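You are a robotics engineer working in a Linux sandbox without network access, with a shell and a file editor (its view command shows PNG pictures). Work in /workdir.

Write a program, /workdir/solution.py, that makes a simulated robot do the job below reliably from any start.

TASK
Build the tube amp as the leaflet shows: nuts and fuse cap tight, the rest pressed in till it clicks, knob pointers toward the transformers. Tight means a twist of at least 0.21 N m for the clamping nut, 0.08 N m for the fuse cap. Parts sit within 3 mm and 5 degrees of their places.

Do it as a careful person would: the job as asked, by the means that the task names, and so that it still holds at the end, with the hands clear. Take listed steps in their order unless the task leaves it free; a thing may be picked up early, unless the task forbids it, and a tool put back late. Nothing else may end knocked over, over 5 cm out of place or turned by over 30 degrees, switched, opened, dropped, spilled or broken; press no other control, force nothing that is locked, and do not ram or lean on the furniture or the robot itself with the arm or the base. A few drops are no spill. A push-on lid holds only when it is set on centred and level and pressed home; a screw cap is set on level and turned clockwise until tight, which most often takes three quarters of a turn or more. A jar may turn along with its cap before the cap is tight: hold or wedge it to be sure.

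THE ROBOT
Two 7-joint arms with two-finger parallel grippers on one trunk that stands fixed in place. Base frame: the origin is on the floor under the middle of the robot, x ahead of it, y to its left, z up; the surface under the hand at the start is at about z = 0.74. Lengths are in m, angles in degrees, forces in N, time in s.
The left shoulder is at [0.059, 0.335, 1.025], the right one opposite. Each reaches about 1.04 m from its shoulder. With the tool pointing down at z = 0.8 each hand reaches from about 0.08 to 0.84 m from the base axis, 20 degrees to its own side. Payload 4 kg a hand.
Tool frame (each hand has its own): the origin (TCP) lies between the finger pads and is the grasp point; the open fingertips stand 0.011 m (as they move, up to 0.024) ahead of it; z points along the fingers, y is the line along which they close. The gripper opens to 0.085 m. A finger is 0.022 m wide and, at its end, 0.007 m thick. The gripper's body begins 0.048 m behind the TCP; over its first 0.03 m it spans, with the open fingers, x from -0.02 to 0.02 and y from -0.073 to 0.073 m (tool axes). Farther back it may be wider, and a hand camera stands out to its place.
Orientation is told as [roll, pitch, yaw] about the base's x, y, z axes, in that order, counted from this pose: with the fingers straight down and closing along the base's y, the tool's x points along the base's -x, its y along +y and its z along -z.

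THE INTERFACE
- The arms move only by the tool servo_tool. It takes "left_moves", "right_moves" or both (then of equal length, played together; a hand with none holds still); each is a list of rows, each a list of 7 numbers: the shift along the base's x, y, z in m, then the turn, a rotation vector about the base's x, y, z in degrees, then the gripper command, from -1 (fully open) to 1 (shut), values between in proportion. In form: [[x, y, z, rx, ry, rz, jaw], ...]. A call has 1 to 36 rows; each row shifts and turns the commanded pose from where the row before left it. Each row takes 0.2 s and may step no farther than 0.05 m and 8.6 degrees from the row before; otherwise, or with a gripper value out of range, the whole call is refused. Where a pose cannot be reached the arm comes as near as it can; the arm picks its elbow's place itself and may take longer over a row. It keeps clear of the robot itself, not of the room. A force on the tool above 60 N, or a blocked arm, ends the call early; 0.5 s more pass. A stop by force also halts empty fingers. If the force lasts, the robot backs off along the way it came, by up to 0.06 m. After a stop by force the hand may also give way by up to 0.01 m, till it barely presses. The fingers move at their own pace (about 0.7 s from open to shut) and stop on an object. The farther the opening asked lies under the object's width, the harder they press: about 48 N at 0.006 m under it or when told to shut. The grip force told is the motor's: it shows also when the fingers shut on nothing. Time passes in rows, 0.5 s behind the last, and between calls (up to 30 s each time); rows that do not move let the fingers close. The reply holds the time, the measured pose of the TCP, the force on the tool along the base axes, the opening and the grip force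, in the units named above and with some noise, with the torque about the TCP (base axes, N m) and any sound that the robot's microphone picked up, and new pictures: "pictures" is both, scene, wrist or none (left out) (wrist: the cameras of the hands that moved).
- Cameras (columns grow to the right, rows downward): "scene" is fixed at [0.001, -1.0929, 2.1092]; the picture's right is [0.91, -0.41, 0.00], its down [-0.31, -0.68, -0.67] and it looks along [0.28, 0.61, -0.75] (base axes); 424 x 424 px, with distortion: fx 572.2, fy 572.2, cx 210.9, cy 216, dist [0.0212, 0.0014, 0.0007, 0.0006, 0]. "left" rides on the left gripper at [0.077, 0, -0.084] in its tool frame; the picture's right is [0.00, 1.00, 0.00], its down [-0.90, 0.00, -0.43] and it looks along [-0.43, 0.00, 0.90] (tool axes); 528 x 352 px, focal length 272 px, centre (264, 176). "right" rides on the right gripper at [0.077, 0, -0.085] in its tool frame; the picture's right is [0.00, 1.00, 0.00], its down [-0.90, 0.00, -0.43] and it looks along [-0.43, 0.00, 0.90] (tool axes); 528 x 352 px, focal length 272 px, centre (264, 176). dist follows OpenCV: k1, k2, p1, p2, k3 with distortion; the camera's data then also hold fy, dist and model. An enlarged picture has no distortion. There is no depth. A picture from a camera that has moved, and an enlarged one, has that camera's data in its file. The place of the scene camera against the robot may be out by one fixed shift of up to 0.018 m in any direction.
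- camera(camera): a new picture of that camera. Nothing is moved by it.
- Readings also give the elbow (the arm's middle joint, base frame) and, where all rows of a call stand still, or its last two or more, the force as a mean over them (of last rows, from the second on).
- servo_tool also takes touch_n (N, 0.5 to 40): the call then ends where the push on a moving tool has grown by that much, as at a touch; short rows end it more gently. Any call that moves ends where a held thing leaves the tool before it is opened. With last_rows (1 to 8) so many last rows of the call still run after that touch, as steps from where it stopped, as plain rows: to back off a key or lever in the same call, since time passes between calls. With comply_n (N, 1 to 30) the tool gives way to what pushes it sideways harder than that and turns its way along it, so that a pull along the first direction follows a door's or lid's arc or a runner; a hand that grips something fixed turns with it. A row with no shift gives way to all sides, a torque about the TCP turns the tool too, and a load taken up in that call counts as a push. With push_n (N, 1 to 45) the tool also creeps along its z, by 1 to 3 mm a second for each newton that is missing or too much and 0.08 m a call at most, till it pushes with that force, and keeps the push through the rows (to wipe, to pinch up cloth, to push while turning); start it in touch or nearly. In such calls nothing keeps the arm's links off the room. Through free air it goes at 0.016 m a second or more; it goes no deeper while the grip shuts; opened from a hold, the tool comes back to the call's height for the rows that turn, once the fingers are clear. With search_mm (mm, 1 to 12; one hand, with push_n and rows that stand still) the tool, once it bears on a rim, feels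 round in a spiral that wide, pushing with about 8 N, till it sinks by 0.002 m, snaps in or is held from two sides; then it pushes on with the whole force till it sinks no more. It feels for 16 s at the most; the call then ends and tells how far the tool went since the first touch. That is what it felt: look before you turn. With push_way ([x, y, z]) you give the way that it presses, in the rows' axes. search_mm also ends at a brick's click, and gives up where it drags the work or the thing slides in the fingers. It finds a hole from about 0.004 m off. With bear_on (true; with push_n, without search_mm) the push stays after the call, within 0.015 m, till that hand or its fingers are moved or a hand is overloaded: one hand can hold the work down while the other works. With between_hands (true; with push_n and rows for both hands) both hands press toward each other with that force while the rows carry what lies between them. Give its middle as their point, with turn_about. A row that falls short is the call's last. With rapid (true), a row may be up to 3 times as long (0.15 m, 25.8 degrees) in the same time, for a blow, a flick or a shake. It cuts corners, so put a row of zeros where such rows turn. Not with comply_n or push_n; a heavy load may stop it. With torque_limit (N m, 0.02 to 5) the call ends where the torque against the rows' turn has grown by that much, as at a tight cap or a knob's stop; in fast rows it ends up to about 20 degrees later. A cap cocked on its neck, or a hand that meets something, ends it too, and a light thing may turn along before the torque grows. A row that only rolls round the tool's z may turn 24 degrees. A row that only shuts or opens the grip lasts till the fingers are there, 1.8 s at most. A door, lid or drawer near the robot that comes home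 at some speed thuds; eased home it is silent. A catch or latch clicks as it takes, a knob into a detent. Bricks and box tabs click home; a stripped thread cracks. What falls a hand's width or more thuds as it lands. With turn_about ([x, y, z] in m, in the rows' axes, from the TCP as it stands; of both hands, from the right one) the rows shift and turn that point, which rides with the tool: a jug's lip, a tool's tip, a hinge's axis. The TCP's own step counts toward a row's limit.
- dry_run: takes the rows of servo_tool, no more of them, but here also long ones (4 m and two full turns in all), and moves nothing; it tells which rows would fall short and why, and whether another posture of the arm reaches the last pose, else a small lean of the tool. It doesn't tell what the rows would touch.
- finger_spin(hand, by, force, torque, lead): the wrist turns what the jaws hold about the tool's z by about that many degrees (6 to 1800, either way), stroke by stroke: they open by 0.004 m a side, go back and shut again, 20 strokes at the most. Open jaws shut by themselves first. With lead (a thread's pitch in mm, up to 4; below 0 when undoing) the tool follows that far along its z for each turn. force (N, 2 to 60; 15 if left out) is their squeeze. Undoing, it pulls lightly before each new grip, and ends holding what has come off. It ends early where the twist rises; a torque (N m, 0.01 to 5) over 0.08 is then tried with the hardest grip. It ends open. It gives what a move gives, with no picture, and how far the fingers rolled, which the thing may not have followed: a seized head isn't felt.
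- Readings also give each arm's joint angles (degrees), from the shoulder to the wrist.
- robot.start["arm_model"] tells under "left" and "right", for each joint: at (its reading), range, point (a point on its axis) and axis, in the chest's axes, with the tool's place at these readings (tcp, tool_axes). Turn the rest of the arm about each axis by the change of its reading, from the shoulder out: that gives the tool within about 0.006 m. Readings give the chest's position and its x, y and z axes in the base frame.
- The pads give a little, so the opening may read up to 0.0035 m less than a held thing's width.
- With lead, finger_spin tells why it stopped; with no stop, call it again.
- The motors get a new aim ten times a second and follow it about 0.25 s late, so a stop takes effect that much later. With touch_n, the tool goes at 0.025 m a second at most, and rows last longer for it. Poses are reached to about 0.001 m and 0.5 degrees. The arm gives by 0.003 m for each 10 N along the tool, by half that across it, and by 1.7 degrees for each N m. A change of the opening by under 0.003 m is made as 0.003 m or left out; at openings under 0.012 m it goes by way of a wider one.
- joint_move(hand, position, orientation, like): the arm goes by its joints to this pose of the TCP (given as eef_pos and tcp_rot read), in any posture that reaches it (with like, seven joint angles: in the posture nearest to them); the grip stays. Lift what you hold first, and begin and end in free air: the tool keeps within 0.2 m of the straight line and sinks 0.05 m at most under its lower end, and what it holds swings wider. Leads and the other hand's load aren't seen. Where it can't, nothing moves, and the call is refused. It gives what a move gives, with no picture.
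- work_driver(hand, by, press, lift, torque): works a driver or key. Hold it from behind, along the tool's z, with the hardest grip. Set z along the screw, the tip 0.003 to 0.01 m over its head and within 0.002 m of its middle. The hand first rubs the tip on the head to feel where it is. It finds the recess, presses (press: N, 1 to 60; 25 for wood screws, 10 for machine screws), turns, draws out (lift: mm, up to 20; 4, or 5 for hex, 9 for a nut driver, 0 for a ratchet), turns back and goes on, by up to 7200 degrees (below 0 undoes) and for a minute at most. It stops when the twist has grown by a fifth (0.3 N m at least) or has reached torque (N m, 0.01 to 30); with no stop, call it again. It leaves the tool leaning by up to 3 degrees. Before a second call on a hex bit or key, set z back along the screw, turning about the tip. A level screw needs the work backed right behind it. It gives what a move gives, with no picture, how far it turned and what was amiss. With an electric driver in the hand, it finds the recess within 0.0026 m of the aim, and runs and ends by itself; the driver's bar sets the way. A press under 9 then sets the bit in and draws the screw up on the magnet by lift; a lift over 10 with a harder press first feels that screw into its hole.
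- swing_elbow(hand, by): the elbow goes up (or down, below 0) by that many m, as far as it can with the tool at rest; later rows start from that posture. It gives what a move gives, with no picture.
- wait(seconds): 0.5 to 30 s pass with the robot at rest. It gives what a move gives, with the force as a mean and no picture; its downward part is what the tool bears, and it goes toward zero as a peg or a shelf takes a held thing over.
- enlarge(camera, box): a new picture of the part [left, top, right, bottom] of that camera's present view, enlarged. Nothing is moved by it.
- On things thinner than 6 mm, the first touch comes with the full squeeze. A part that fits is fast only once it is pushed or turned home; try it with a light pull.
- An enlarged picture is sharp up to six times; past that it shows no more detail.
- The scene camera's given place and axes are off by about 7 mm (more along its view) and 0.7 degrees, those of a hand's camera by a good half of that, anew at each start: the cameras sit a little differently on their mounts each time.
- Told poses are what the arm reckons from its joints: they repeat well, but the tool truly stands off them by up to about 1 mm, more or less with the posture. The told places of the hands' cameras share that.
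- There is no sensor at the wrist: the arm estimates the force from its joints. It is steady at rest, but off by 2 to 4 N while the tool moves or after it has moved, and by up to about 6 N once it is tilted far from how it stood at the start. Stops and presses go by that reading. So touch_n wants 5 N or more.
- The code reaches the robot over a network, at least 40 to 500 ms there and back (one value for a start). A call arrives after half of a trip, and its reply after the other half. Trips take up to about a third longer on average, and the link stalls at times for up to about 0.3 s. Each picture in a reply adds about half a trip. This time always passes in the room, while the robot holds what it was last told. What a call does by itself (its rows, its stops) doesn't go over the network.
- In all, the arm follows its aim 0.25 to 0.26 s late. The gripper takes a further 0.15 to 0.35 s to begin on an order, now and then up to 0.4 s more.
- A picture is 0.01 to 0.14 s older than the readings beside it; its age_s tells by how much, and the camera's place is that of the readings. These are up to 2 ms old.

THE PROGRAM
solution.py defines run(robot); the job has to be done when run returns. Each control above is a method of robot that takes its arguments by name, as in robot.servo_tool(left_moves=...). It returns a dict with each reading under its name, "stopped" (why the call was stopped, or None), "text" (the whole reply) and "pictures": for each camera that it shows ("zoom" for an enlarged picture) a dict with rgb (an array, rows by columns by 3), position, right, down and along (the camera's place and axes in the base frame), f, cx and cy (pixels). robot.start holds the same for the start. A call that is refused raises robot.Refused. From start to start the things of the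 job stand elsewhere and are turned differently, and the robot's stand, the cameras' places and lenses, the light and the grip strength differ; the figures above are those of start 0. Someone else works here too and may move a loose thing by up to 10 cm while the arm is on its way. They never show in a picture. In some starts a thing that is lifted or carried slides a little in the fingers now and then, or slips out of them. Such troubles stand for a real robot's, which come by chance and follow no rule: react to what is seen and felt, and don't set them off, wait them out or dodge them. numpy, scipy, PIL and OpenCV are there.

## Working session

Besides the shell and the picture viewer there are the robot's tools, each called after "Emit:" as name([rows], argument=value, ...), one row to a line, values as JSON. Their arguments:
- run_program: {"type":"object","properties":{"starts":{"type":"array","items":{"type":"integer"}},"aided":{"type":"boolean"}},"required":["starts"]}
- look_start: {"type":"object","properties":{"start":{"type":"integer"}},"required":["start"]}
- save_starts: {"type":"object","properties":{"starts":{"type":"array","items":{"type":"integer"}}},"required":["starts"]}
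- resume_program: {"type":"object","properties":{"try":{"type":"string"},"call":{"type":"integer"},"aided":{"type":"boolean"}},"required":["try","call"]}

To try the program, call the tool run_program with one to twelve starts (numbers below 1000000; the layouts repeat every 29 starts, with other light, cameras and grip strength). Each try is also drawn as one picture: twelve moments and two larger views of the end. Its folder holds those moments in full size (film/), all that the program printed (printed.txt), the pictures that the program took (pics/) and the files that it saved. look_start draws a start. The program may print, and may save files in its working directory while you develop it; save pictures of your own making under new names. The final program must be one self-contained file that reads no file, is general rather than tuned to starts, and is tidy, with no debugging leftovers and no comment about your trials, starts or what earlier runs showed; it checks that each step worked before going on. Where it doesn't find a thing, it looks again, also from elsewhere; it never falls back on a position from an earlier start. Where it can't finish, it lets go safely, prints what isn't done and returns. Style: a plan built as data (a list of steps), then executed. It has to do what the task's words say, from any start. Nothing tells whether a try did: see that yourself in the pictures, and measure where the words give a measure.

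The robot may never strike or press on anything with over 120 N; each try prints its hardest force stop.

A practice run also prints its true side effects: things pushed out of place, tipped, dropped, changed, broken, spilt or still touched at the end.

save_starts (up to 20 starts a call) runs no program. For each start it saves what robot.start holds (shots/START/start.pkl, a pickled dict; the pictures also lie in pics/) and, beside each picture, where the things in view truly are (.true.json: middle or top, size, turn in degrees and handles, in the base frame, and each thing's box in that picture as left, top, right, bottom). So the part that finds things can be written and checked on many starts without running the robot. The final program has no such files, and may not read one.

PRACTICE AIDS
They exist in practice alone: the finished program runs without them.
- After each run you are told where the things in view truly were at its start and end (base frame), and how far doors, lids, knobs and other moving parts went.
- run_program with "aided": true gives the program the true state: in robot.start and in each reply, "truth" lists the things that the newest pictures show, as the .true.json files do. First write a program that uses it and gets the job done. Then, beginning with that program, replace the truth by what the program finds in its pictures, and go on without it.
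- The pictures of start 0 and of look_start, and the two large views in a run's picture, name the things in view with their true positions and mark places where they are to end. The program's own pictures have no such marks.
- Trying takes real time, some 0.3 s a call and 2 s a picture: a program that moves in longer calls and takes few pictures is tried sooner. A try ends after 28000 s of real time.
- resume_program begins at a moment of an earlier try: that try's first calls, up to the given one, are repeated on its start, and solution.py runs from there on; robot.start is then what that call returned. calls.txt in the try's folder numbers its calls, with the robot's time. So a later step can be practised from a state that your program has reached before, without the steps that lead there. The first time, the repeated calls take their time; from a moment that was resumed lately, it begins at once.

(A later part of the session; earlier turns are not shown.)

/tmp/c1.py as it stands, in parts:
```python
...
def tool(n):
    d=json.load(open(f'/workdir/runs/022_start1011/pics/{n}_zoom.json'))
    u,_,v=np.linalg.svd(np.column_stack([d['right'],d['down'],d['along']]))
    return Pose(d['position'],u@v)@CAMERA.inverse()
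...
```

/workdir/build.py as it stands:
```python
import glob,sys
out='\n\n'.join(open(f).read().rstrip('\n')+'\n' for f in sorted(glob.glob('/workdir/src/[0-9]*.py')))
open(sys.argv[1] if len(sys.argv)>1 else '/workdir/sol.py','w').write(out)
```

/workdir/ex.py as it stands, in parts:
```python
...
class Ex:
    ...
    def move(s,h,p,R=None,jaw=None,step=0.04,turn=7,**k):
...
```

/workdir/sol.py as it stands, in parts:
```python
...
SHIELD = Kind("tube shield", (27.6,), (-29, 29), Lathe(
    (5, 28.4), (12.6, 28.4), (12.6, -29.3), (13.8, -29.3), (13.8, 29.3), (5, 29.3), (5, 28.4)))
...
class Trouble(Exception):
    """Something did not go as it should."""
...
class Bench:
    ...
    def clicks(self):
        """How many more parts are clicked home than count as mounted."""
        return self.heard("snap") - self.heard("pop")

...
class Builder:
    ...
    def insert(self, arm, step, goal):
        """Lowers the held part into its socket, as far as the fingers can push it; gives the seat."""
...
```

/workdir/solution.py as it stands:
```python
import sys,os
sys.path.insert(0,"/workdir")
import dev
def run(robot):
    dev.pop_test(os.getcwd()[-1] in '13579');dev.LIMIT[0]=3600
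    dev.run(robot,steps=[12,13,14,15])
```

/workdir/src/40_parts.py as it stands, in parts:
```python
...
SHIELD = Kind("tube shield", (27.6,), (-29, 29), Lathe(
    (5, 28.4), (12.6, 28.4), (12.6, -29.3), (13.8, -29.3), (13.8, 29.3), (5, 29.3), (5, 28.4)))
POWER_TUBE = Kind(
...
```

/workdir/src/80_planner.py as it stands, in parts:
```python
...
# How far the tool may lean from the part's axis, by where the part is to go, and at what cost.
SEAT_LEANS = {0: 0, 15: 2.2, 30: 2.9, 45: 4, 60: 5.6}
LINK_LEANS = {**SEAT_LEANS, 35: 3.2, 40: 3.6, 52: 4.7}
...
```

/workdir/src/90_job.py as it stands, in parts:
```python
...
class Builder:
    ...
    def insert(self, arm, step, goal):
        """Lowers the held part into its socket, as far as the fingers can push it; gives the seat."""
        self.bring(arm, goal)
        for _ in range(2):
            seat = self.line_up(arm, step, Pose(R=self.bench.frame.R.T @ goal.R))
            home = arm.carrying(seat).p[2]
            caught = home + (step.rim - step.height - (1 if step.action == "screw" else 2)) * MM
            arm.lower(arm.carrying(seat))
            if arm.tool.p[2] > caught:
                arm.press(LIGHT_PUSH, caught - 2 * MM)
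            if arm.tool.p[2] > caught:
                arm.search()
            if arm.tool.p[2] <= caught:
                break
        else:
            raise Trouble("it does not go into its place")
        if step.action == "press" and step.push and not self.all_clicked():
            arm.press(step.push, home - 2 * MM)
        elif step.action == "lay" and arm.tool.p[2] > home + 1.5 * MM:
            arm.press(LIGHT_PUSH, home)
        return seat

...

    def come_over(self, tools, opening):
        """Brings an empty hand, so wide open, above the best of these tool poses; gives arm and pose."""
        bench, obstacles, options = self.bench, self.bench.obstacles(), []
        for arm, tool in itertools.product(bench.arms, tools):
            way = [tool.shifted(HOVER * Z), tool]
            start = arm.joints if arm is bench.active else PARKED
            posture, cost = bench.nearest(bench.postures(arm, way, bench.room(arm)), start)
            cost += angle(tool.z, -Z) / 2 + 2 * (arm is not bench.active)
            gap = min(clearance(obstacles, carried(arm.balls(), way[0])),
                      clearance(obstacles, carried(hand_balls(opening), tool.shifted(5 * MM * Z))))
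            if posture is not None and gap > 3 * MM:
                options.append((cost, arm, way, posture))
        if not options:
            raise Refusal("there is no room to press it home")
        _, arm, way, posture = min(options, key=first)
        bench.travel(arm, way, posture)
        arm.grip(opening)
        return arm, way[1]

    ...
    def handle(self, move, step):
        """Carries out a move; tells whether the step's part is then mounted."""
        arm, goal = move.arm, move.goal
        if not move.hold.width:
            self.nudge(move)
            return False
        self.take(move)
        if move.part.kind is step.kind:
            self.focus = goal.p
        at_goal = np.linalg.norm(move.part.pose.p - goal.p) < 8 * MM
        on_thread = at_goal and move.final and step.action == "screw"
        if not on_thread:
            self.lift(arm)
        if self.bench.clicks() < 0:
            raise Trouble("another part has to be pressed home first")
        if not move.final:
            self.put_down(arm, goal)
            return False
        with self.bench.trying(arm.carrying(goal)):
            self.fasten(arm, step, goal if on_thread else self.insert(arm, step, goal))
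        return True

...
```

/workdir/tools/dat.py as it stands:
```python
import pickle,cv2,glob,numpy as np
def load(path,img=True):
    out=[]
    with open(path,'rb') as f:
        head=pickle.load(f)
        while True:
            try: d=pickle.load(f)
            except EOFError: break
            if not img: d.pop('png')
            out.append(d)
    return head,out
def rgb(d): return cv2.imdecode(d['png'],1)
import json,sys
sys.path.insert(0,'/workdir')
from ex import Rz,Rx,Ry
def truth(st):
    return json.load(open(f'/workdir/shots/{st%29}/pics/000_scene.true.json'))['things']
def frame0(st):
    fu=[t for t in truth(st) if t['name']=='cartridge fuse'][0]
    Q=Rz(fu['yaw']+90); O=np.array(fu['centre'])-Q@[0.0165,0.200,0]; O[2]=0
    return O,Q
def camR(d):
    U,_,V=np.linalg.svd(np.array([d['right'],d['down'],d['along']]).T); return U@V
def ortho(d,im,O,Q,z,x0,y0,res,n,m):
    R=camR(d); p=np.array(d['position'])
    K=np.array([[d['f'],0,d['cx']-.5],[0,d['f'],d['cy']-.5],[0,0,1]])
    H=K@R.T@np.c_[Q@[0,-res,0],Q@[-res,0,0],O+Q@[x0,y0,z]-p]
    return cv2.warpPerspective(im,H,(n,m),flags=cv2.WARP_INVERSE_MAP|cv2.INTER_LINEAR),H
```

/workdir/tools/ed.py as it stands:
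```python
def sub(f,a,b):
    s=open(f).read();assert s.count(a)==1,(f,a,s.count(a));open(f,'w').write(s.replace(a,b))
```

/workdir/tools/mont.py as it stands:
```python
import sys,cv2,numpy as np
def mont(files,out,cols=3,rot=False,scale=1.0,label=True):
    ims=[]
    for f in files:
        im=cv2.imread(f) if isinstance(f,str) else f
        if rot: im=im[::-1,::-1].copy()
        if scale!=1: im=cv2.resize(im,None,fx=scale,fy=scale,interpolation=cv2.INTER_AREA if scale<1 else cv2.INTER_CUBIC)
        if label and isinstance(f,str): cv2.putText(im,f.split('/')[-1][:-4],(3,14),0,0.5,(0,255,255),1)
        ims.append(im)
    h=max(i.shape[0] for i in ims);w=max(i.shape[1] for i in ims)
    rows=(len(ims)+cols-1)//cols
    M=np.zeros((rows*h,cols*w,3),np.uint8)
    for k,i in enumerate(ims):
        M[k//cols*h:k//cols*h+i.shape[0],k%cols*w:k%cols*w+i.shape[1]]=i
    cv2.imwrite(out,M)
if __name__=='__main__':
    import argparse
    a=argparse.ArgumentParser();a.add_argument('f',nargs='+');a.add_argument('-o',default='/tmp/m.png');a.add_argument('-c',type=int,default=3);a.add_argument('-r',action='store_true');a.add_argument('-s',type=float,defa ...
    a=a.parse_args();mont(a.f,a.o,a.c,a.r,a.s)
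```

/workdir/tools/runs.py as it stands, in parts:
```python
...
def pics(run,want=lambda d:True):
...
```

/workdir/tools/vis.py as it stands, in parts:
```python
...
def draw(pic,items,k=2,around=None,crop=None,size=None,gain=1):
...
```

```bash
cd /workdir; for s in 4 25 27 30; do echo "##### $s"; grep -E "=== step|TEST|heard|^The |  top |  move |END|  seen" runs/023_start$s/log.txt | sed -E 's/servo . n[0-9]+ \[[^]]*\] j[-0-9.]+//' | cut -c1-130; done
```

```text
##### 4
=== step 12 small tube call 179 t 254 cpu 10 pic81 real 322
  move small tube left lean 60 cost 8.1 seat open 33 goal [-56.  47.  28.] up 1 cpu 12
#209 t313   -> [407.3 119.8 833.8] w20.0 F [ 2. -1. 22.]  ['heard: snap']
=== step 13 small tube call 213 t 318 cpu 13 pic86 real 444
  move small tube left lean 45 cost 8.0 seat open 33 goal [-56. -47.  28.] up 1 cpu 15
#237 t366   -> [405.3  21.9 836.9] w20.4 F [ 0. -0. 23.]  ['heard: snap']
=== step 14 tube shield call 241 t 372 cpu 16 pic91 real 549
#252 t389   -> [376.3  10.1 868.5] w0.0 F [-3.  0.  4.]  ['heard: pop']
TEST shoved 6 -1
  top small tube [397.4 103.7 879.4]
  top small tube [392.7   9.8 879.4]
#270 t415   -> [392.8   9.6 878.4] w0.0 F [-0.  1. 24.]  ['heard: snap']
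  move tube shield right lean 30 cost 6.3 seat open 40 goal [-56.  47.  29.] up 1 cpu 18
#304 t477   -> [387.7  99.6 839. ] w26.8 F [ 3.  2. 34.]  ['heard: snap']
=== step 15 tube shield call 308 t 484 cpu 19 pic96 real 877
  move tube shield right lean 60 cost 16.0 seat open 40 goal [-56. -47.  29.] up 1 cpu 21
TEST shoved 10 0
  seen pic102 [-0.2 -1.1  1.1] tilt 0.0 spin 0.0 sup 0.50
  top tube shield [392.5   9.6 883.9]
#367 t582   -> [393.3   9.3 883. ] w0.0 F [ 0. -1. 35.]  ['heard: snap']
END call 371 t 590 cpu 22 real 1232 snaps 0 0
##### 25
=== step 12 small tube call 185 t 244 cpu 10 pic83 real 312
  move small tube left lean 60 cost 10.1 seat open 33 goal [-56.  47.  28.] up 1 cpu 12
#212 t301   -> [430.3 111.1 834.2] w20.5 F [-1. -0. 28.]  ['heard: snap']
=== step 13 small tube call 216 t 306 cpu 13 pic88 real 434
  move small tube left lean 60 cost 12.7 seat open 33 goal [-56. -47.  28.] up 1 cpu 15
#241 t362   -> [399.4  -7.8 831.8] w20.0 F [ 0.  2. 25.]  ['heard: snap']
=== step 14 tube shield call 245 t 368 cpu 16 pic93 real 545
  move tube shield right lean 45 cost 10.4 seat open 40 goal [-56.  47.  29.] up 1 cpu 18
#272 t426   -> [432.7  83.4 853.5] w26.7 F [ 3.  3. 23.]  ['heard: snap']
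TEST shoved 10 1
=== step 15 tube shield call 291 t 452 cpu 19 pic98 real 794
  move tube shield right lean 60 cost 8.3 seat open 40 goal [-56. -47.  29.] up 1 cpu 21
The tube shield: the fingers did not close on it.
  move tube shield right lean 45 cost 7.4 seat open 40 goal [-56. -47.  29.] up 1 cpu 23
#332 t525   -> [424.1  -6.8 838.4] w26.5 F [-0.  4. 26.]  ['heard: snap']
END call 338 t 536 cpu 23 real 953 snaps 0 0
##### 27
=== step 12 small tube call 185 t 315 cpu 10 pic81 real 389
  move small tube left lean 90 cost 17.4 stage open 27 goal [-145.  170.  -38.] up 0 cpu 14
  move small tube left lean 45 cost 7.2 seat open 33 goal [-56.  47.  28.] up 1 cpu 17
#233 t419   -> [516.8   0.2 835.6] w19.9 F [ 1.  0. 26.]  ['heard: snap']
=== step 13 small tube call 237 t 426 cpu 18 pic90 real 596
  move small tube left lean 45 cost 9.1 seat open 33 goal [-56. -47.  28.] up 1 cpu 21
#261 t483   -> [490.4 -99.4 836.5] w20.3 F [-0. -2. 24.]  ['heard: snap']
=== step 14 tube shield call 265 t 490 cpu 22 pic95 real 742
  move tube shield right lean 60 cost 8.0 seat open 40 goal [-56.  47.  29.] up 1 cpu 23
#290 t555  {'touch_n': 7} -> [501.2  -3.1 844.3] w26.2 F [ 0. -4.  1.]  ['heard: pop', 'stopped in row 16 (right hand): the force 
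#297 t571   -> [501.9  -4.2 835.7] w26.9 F [ 2. -4. 38.]  ['heard: snap']
TEST shoved 10 0
  seen pic101 [-1.1  0.2  0.5] tilt 0.0 spin -0.0 sup 0.49
  top tube shield [511.7 -15.3 883.1]
  top small tube [511.6 -15.2 879. ]
  top small tube [ 504.4 -108.9  879. ]
The tube shield: it does not click.
  move tube shield right lean 0 cost 1.1 seat open 40 goal [-56.  47.  29.] up 1 cpu 26
#377 t715  {'touch_n': 13} -> [511.2 -15.1 861.6] w26.9 F [0. 1. 2.]  ['heard: pop', 'stopped in row 4 (right hand): the force on 
The tube shield: it does not come free.
  top small tube [511.6 -15.2 879. ]
  top small tube [ 504.4 -108.9  879. ]
  move tube shield right lean 0 cost 1.0 seat open 40 goal [-56.  47.  29.] up 1 cpu 28
The tube shield: another part has to be pressed home first.
  top small tube [511.6 -15.2 879. ]
#427 t808   -> [511.3 -15.6 878.1] w0.0 F [-0. -2. 26.]  ['heard: snap']
  move tube shield right lean 0 cost 1.2 seat open 40 goal [-56.  47.  29.] up 1 cpu 29
#457 t867   -> [510.6 -15.7 859.5] w26.9 F [ 1.  2. 31.]  ['heard: snap']
=== step 15 tube shield call 461 t 875 cpu 30 pic117 real 2172
  move tube shield left lean 45 cost 9.7 seat open 40 goal [-56. -47.  29.] up 1 cpu 32
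#490 t951   -> [ 489.6 -108.2  832.5] w26.9 F [ 4. -1. 36.]  ['heard: snap']
END call 496 t 964 cpu 33 real 2382 snaps 0 0
##### 30
=== step 12 small tube call 185 t 275 cpu 10 pic81 real 345
  move small tube left lean 60 cost 8.8 seat open 33 goal [-56.  47.  28.] up 1 cpu 12
#211 t328   -> [493.  192.  832.6] w19.9 F [-0.  3. 24.]  ['heard: snap']
=== step 13 small tube call 215 t 335 cpu 13 pic86 real 464
  move small tube left lean 60 cost 9.3 seat open 33 goal [-56. -47.  28.] up 1 cpu 15
#240 t385   -> [488.4  63.  834. ] w19.9 F [ 3. -2. 26.]  ['heard: snap']
=== step 14 tube shield call 244 t 391 cpu 16 pic91 real 563
#255 t408   -> [479.4  77.6 867.9] w0.0 F [-1.  0.  3.]  ['heard: pop']
TEST shoved 6 -1
  top small tube [484.5 173.2 879.1]
  top small tube [495.4  79.9 879.1]
#273 t436   -> [495.   79.9 878.5] w0.0 F [ 1. -1. 22.]  ['heard: snap']
  move tube shield left lean 60 cost 12.5 seat open 34 goal [-56.  47.  29.] up 1 cpu 18
  seen pic97 [-0.   0.5  1.2] tilt 0.0 spin 0.0 sup 0.63
  top tube shield [485.2 172.9 883.7]
#317 t515   -> [485.2 172.9 883.1] w0.0 F [ 2.  2. 33.]  ['heard: snap']
=== step 15 tube shield call 319 t 518 cpu 20 pic98 real 879
  move tube shield right lean 60 cost 8.0 seat open 40 goal [-56. -47.  29.] up 1 cpu 22
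#346 t573   -> [501.8  64.9 837.1] w26.5 F [ 1.  3. 26.]  ['heard: snap']
TEST shoved 10 1
END call 367 t 608 cpu 23 real 1167 snaps 0 0
```

```bash
cd /workdir; sed -n '/^#272/,/^#298/p' runs/023_start27/log.txt | cut -c1-170; cat tools/show.py
```

```text
#272 t518 wait r  {'seconds': 0.5} -> [ 517.3 -409.8  897.4] w85.1 F [ 1.  0. -0.]  
  inspect pic96 tube shield [ -23.3 -312.5  -35.3] tilt 90 az -98 sup 0.47 sure 9.8 n2
  move tube shield right lean 60 cost 8.0 seat open 40 goal [-56.  47.  29.] up 1 cpu 23
#274 t522 joint r   -> [ 506.7 -421.9  850.9] w85.1 F [-1. -1. -0.] q [-30  39   0  98 -34  58 -49]  
#275 t524 servo r n1 [0. 0. 0.] j0.07  -> [ 506.6 -422.3  850.9] w39.2 F [-1. -1. -0.]  
#277 t526 servo r n5 [  4.2  19.4 -34.7] j0.07  -> [ 510.7 -402.7  816.5] w39.2 F [-1. -1. -1.]  
#278 t529 servo r n5 [  4.2  19.4 -34.7] j0.07 {'touch_n': 10} -> [ 514.9 -383.6  781.2] w39.2 F [-1. -1. -0.]  
#279 t531 servo r n1 [0. 0. 0.] j1.00  -> [ 514.9 -383.6  781.4] w26.9 F [-1. -1.  0.]  
#280 t532 wait r  {'seconds': 0.5} -> [ 515.  -383.6  781.4] w26.9 F [-1. -2.  0.]  
#281 t534 servo r n6 [ 0.  0. 25.] j1.00 {'touch_n': 13} -> [ 515.5 -383.6  806.7] w26.9 F [ 0. -1. -1.]  
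#282 t536 servo r n3 [ 0.  0. 45.] j1.00  -> [ 515.1 -383.8  851.6] w26.9 F [ 1. -1. -1.]  
#283 t540 joint r   -> [ 483.  -190.7  913.3] w26.9 F [-1. -2. -1.] q [  27   44  -14   78   31   89 -109]  
#284 t543 joint r   -> [ 504.1 -112.   984.2] w26.9 F [-1. -3.  0.] q [  49   44    1   70   37   94 -111]  
#285 t545 joint r   -> [501.2  -2.5 911.1] w26.9 F [ 1. -5.  1.] q [  64   56    2   72   52   87 -133]  
#286 t547 servo r n5 [ 0. -0. -4.] j1.00  -> [501.3  -2.8 907.4] w26.9 F [ 1. -4.  2.]  
  load pic98 True [0.23, 0.37, 0.37, 0.43] 40 [-0.  0. -0.] [ 0. -0. -0.]
  chassis 0.52 [-0.29 -0.13  0.01]
#289 t551 servo r n7 [  0.   -0.1 -12.4] j1.00  -> [500.8  -3.  895.1] w26.9 F [-0. -2.  1.]  
  home [501.   -2.9 836.6]
#290 t555 servo r n18 [  0.2   0.1 -61. ] j1.00 {'touch_n': 7} -> [501.2  -3.1 844.3] w26.2 F [ 0. -4.  1.]  ['heard: pop', 'stopped in row 16 (right hand): the force on 
#291 t557 servo r n4 [-1.7 -0.3 -7.6] j1.00  -> [500.7  -2.9 843.9] w26.2 F [-1. -4. 14.]  
#292 t558 servo r n3 [1.7 0.3 7.2] j1.00  -> [501.   -3.2 844.3] w26.2 F [ 0. -3.  3.]  
#293 t564 servo r n5 [0. 0. 0.] j1.00 {'push_n': 10, 'search_mm': 4, 'push_way': [0, 0, -1]} -> [502.2  -4.3 837.7] w26.2 F [ 0. -3.  2.]  ['the right tool went since the
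#294 t565 servo r n2 [0. 0. 0.] j1.00  -> [502.4  -4.4 837.8] w26.2 F [ 0. -3.  1.]  
#295 t567 servo r n5 [-1.9 -0.3 -8.2] j1.00  -> [502.1  -4.  837.5] w26.2 F [ 1. -3. 14.]  
#296 t569 servo r n5 [-1.9 -0.3 -8.3] j1.00  -> [502.2  -3.6 837.3] w26.2 F [-0. -4. 27.]  
#297 t571 servo r n5 [-1.8 -0.3 -8.1] j1.00  -> [501.9  -4.2 835.7] w26.9 F [ 2. -4. 38.]  ['heard: snap']
#298 t573 servo r n7 [ 5.7  1.  22.6] j1.00  -> [502.1  -4.4 835.8] w26.2 F [ 0. -3.  2.]  
import sys;sys.path.insert(0,'/workdir/tools')
from runs import *
run=sys.argv[1];I=[int(x) for x in sys.argv[2].split(',')]
P=pics(run,lambda d:d['i'] in I)
ims=[cv2.putText(draw(p,[(CHASSIS,p.frame)] if len(sys.argv)>3 else [],k=1),str(p.i),(5,20),0,.6,(0,255,255),2) for p in P]
ims+=[0*ims[0]]*(len(ims)%2)
cv2.imwrite('/tmp/a.png',np.vstack([np.hstack(ims[k:k+2]) for k in range(0,len(ims),2)]))
```

```bash
cd /workdir && cat tools/runs.py; grep -n "def draw" -A14 tools/vis.py; cat > /tmp/c3.py <<'E'
import sys;sys.path.insert(0,'/workdir/tools')
from runs import *
P=pics('023_start27',lambda d:d['i'] in (97,98,99))
ims=[]
for p in P:
    it=[(p.load.kind.look,p.tool@p.load.pose)] if p.load else [(q.kind.look,q.pose) for q in p.loose if q.kind is SHIELD]
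    ims.append(draw(p,it,k=2))
cv2.imwrite('/tmp/a.png',np.vstack(ims[:2]))
E
python3 /tmp/c3.py
```

```text
import sys,pickle,glob,re,cv2,numpy as np
sys.path.insert(0,'/workdir');sys.path.insert(0,'/workdir/tools')
from vis import *
import dev
np.set_printoptions(precision=2,suppress=True,linewidth=200)
class R: pass
def bench_at(run,i):
    r=R();r.start=pickle.load(open('/workdir/shots/0/start.pkl','rb'))
    b=Bench(r);dev.restore(b,f'/workdir/runs/{run}/state_{i}.pkl');return b
def lines(run): return open(f'/workdir/runs/{run}/log.txt').read().split('\n')
def nums(s): return np.array([float(x) for x in re.findall(r'-?\d+\.?\d*',s)])
mk=lambda L:[Part(KINDS[k],Pose(*q),t,s) for k,q,s,t in L]
def pics(run,want=lambda d:True):
    out=[];f=open(f'/workdir/runs/{run}/pics.pkl','rb');i=-1
    while True:
        try: d=pickle.load(f)
        except EOFError: return out
        i+=1;d['i']=i
        if not want(d): continue
        p,Rm=d['told']
        P=Picture(dict(rgb=cv2.imdecode(d['jpg'],1)[...,::-1].copy(),f=d['f'],cx=d['c'][0]+.5,cy=d['c'][1]+.5,right=Rm[:,0],down=Rm[:,1],along=Rm[:,2],position=p),d['side'],Pose(*d['tool']),d['opening'],Pose(*d['mount']),d['target'])
        P.i,P.n,P.by,P.load,P.loose,P.mounted,P.frame,P.run=i,d['n'],d['by'],d['load'] and mk([d['load']])[0],mk(d['loose']),mk(d['mounted']),Pose(*d['frame']),run
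        out.append(P)
16:def draw(pic,items,k=2,around=None,crop=None,size=None,gain=1):
17-    im=pic.rgb[...,::-1]
18-    if gain!=1: im=np.clip(im*gain,0,255).astype(np.uint8)
19-    o=np.zeros(2)
20-    if crop is not None:
21-        c=pic.pixels(crop[0]); r=crop[1]*pic.f/pic.eye.inner(crop[0])[2]; k=size/(2*r); o=c-r+.5
22-        im=cv2.warpAffine(im,np.array([[k,0,-(o[0]-.5)*k-.5],[0,k,-(o[1]-.5)*k-.5]]),(size,size),flags=cv2.INTER_CUBIC)
23-    else: im=cv2.resize(im,None,fx=k,fy=k,interpolation=cv2.INTER_CUBIC)
24-    for it in items:
25-        solid,pose=it[:2]; col=it[2] if len(it)>2 else (0,255,0)
26-        t=trace_solid(pic,solid,pose,.001,around)
27-        for q,s in zip((pic.pixels(t.points)+.5-o)*k-.5,t.support()):
28-            cv2.circle(im,(int(q[0]*16),int(q[1]*16)),13,col if s>.25 else (255,0,255),-1,cv2.LINE_AA,4)
29-    return im
30-def stno(path): return int(path.split('start')[-1].split('/')[0])
```

View /tmp/a.png

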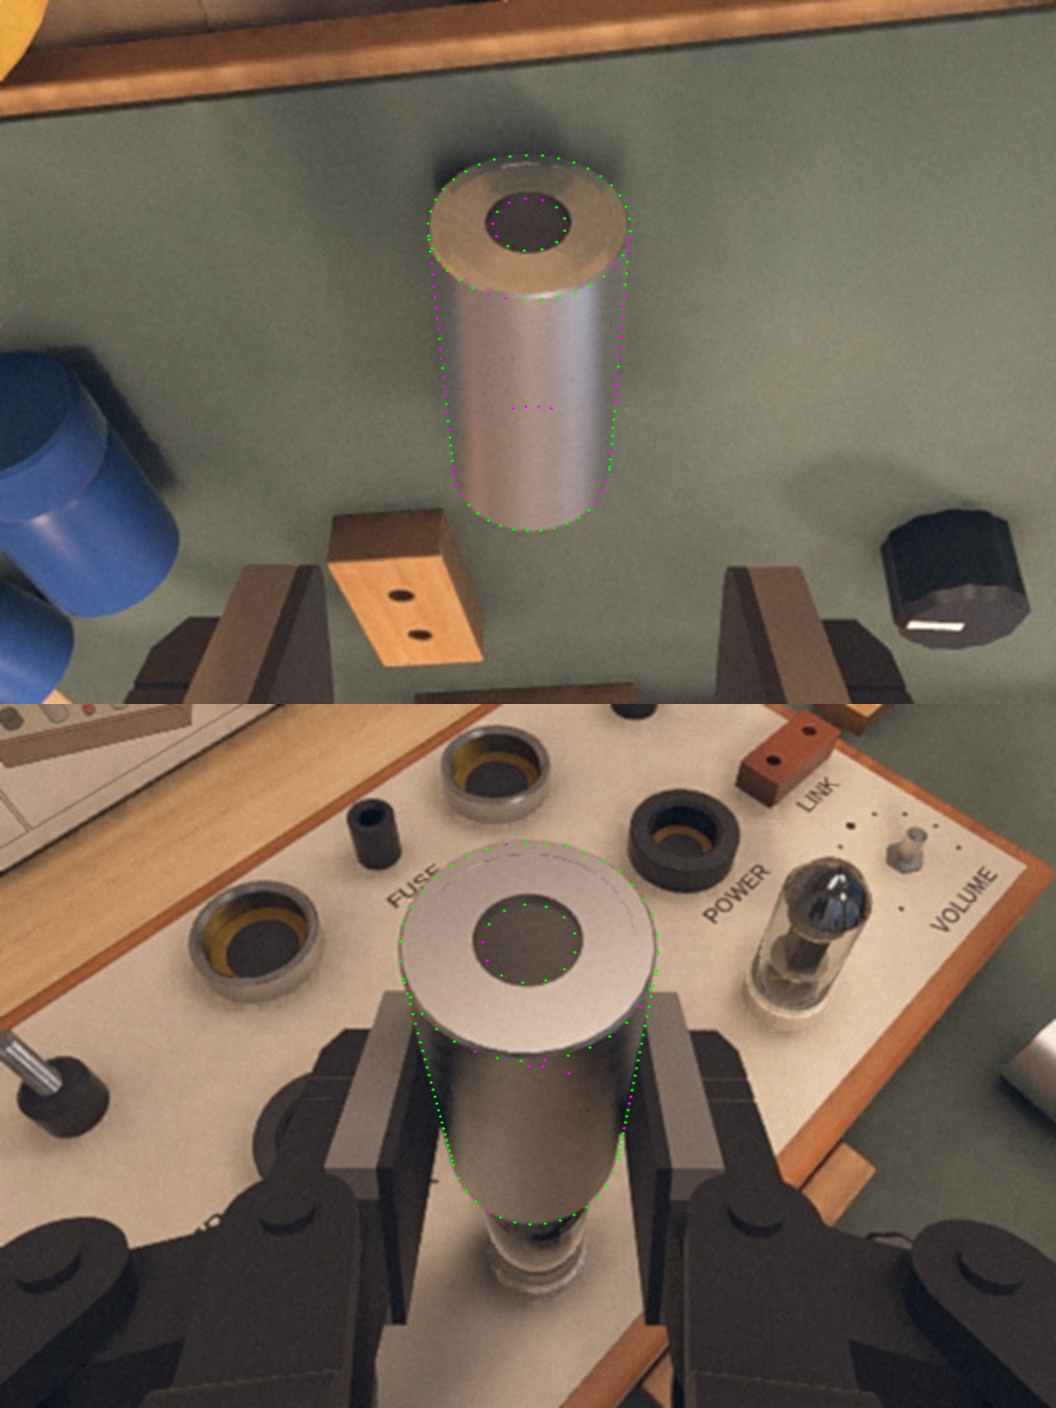

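```bash
cd /workdir && python3 - <<'E'
import sys;sys.path.insert(0,'tools')
from ed import sub
sub('src/40_parts.py','(5, 28.4), (12.6, 28.4), (12.6, -29.3), (13.8, -29.3), (13.8, 29.3), (5, 29.3), (5, 28.4)','(6, 28.4), (12.6, 28.4), (12.6, -29.3), (13.8, -29.3), (13.8, 29.3), (6, 29.3), (6, 28.4)')
sub('src/80_planner.py','45: 4, 60: 5.6}','45: 4, 60: 7}')
J='src/90_job.py'
sub(J,'''        if self.bench.clicks() < 0:
            raise Trouble("another part has to be pressed home first")
        if not move.final:''','''        self.check_mounted()
        if not move.final:''')
sub(J,'''            raise Trouble("it does not go into its place")
''','''            raise Trouble("it does not go into its place")
        self.check_mounted()
''')
sub(J,'''    def come_over(self''','''    def check_mounted(self):
        if self.bench.clicks() < 0:
            raise Trouble("another part has popped out, and has to be pressed home first")

    def come_over(self''')
E
python3 build.py; export OMP_NUM_THREADS=1 OPENBLAS_NUM_THREADS=1; cd tools; (timeout 3000 python3 plantest.py 0,1,2,3,4,5,6,7,8,9,10,11,12,13,14,15,16 > /tmp/plan_n1.txt 2>&1 &) ; (timeout 3000 python3 plantest.py 17,18,19,20,21,22,23,24,25,26,27,28,30 > /tmp/plan_n2.txt 2>&1 &) ; sleep 570; wc -l /tmp/plan_n?.txt
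```

```text
  11 /tmp/plan_n1.txt
   6 /tmp/plan_n2.txt
  17 total
```

```bash
for i in $(seq 55); do pgrep -f plantest.py >/dev/null || break; sleep 10; done; cat /tmp/plan_n1.txt /tmp/plan_n2.txt > /tmp/plan_new.txt; python3 - <<'E'
import re
f=lambda p:{l.split()[0]:re.sub(r'\[\d+s\] ','',l.split(' ',2)[2].strip()+' ') for l in open(p)}
a,b=f('/tmp/plan_old.txt'),f('/tmp/plan_new.txt');print(len(a),len(b))
g=lambda s:re.sub(r'([FSL])\d+',r'\1',s)
for k in b:
    if g(a[k])!=g(b[k]):
        A,B=[re.findall(r'\w+:.*?(?= \w+:|$)',x[k].strip()) for x in(a,b)];print(k,[x for x in A if g(x) not in map(g,B)],'->',[x for x in B if g(x) not in map(g,A)])
E
```

```text
30 30
0 ['power:l90L18 r45F9'] -> ['small:l60F14', 'power:l90L18 l45F7']
1 ['shiel:l45F17'] -> ['shiel:l90L19 l30F6', 'recti:l60F13']
2 ['capac:r60F13'] -> ['capac:r60S14 r0F2']
4 [] -> ['small:l60F13']
6 [] -> ['power:l60F13']
7 ['shiel:l90L15 l60F8'] -> ['shiel:l90L15 l45F8', 'recti:l60F14']
8 ['knob:r60F14'] -> ['knob:r60S15 r0F3']
9 ['link:rRL26 l60F16'] -> ['capac:r60S14 r0F3', 'link:r90L26 l52F18']
11 ['small:l90L18 l60F10'] -> ['small:l90L18 r45F9', 'shiel:l60F14']
13 [] -> ['capac:l60F14']
15 [] -> ['shiel:r60F13']
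17 ['shiel:l60F14'] -> ['shiel:l90L14 l45F7']
18 ['link:r135L30 r60F13'] -> ['link:r135L30 r52F15']
19 [] -> ['shiel:r60F14']
21 ['small:r90L19 r45F7', 'small:l110L18 r45F9'] -> ['small:r90L20 l30F8', 'small:l110L16 l45F8', 'power:r60F14']
22 ['knob:r90L23 l60S16 r0F4'] -> ['knob:r90L24 r30F13']
23 [] -> ['shiel:l60F13']
24 [] -> ['small:r60F13']
25 [] -> ['small:l60F14']
28 ['link:r110L30 r35F12', 'knob:r90L17 r60S13 r0F2'] -> ['capac:r60F14', 'link:r110L30 r45F13', 'knob:r90L18 r45S13 r0F2', 'shiel:r45F13']
30 ['shiel:l45F17'] -> ['shiel:l90L19 l30F6', 'power:l60F14', 'recti:l60F14']
```

```bash
cd /workdir && export OMP_NUM_THREADS=1 OPENBLAS_NUM_THREADS=1 && python3 build.py solution.py && rm -rf /tmp/src_024 && cp -r src /tmp/src_024 && awk 'length>110' solution.py | head -3; cd tools && (timeout 560 python3 mock.py 11 0.08 5 | cut -c1-1500) & cd /workdir/tools && (timeout 560 python3 mock.py 14 0.08 6 | cut -c1-1500); wait
```

```text
14 25s t1367 n528 p205 4:nut r0F3 <[-185.   -6.]> {the fingers did not close on it.} r45S14 l0F2 [2s] | 7:capacitor r45F9 <[ -39. -275.]> {the fingers did not close on it.} r45F7 [1s] | 13:tube l60S12 l0F2 <[-145.  -14.]> {it slipped out of the fingers.} r60F13 [2s]
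11 26s t1885 n587 p226 3:cap r0F1 {it does not get tight.} r0F1 <[117.  75.]> HIT-3@grip:[60.  0. 16.]ball[ 0.  4. 20.  4.] {the fingers did not close on it.} r0F1 <[121. 100.]> {it slipped out of the fingers.} r0F1 [2s] | 4:nut r0F5 <[-31. 197.]> {it slipped out of the fingers.} r0F2 [1s] | 15:shield r45F7 <[-171. -241.]> {the fingers did not close on it.} r45F7 [1s] | 16:tube l45F7 <[-118.  353.]> {the fingers did not close on it.} r45F11 [2s]
```

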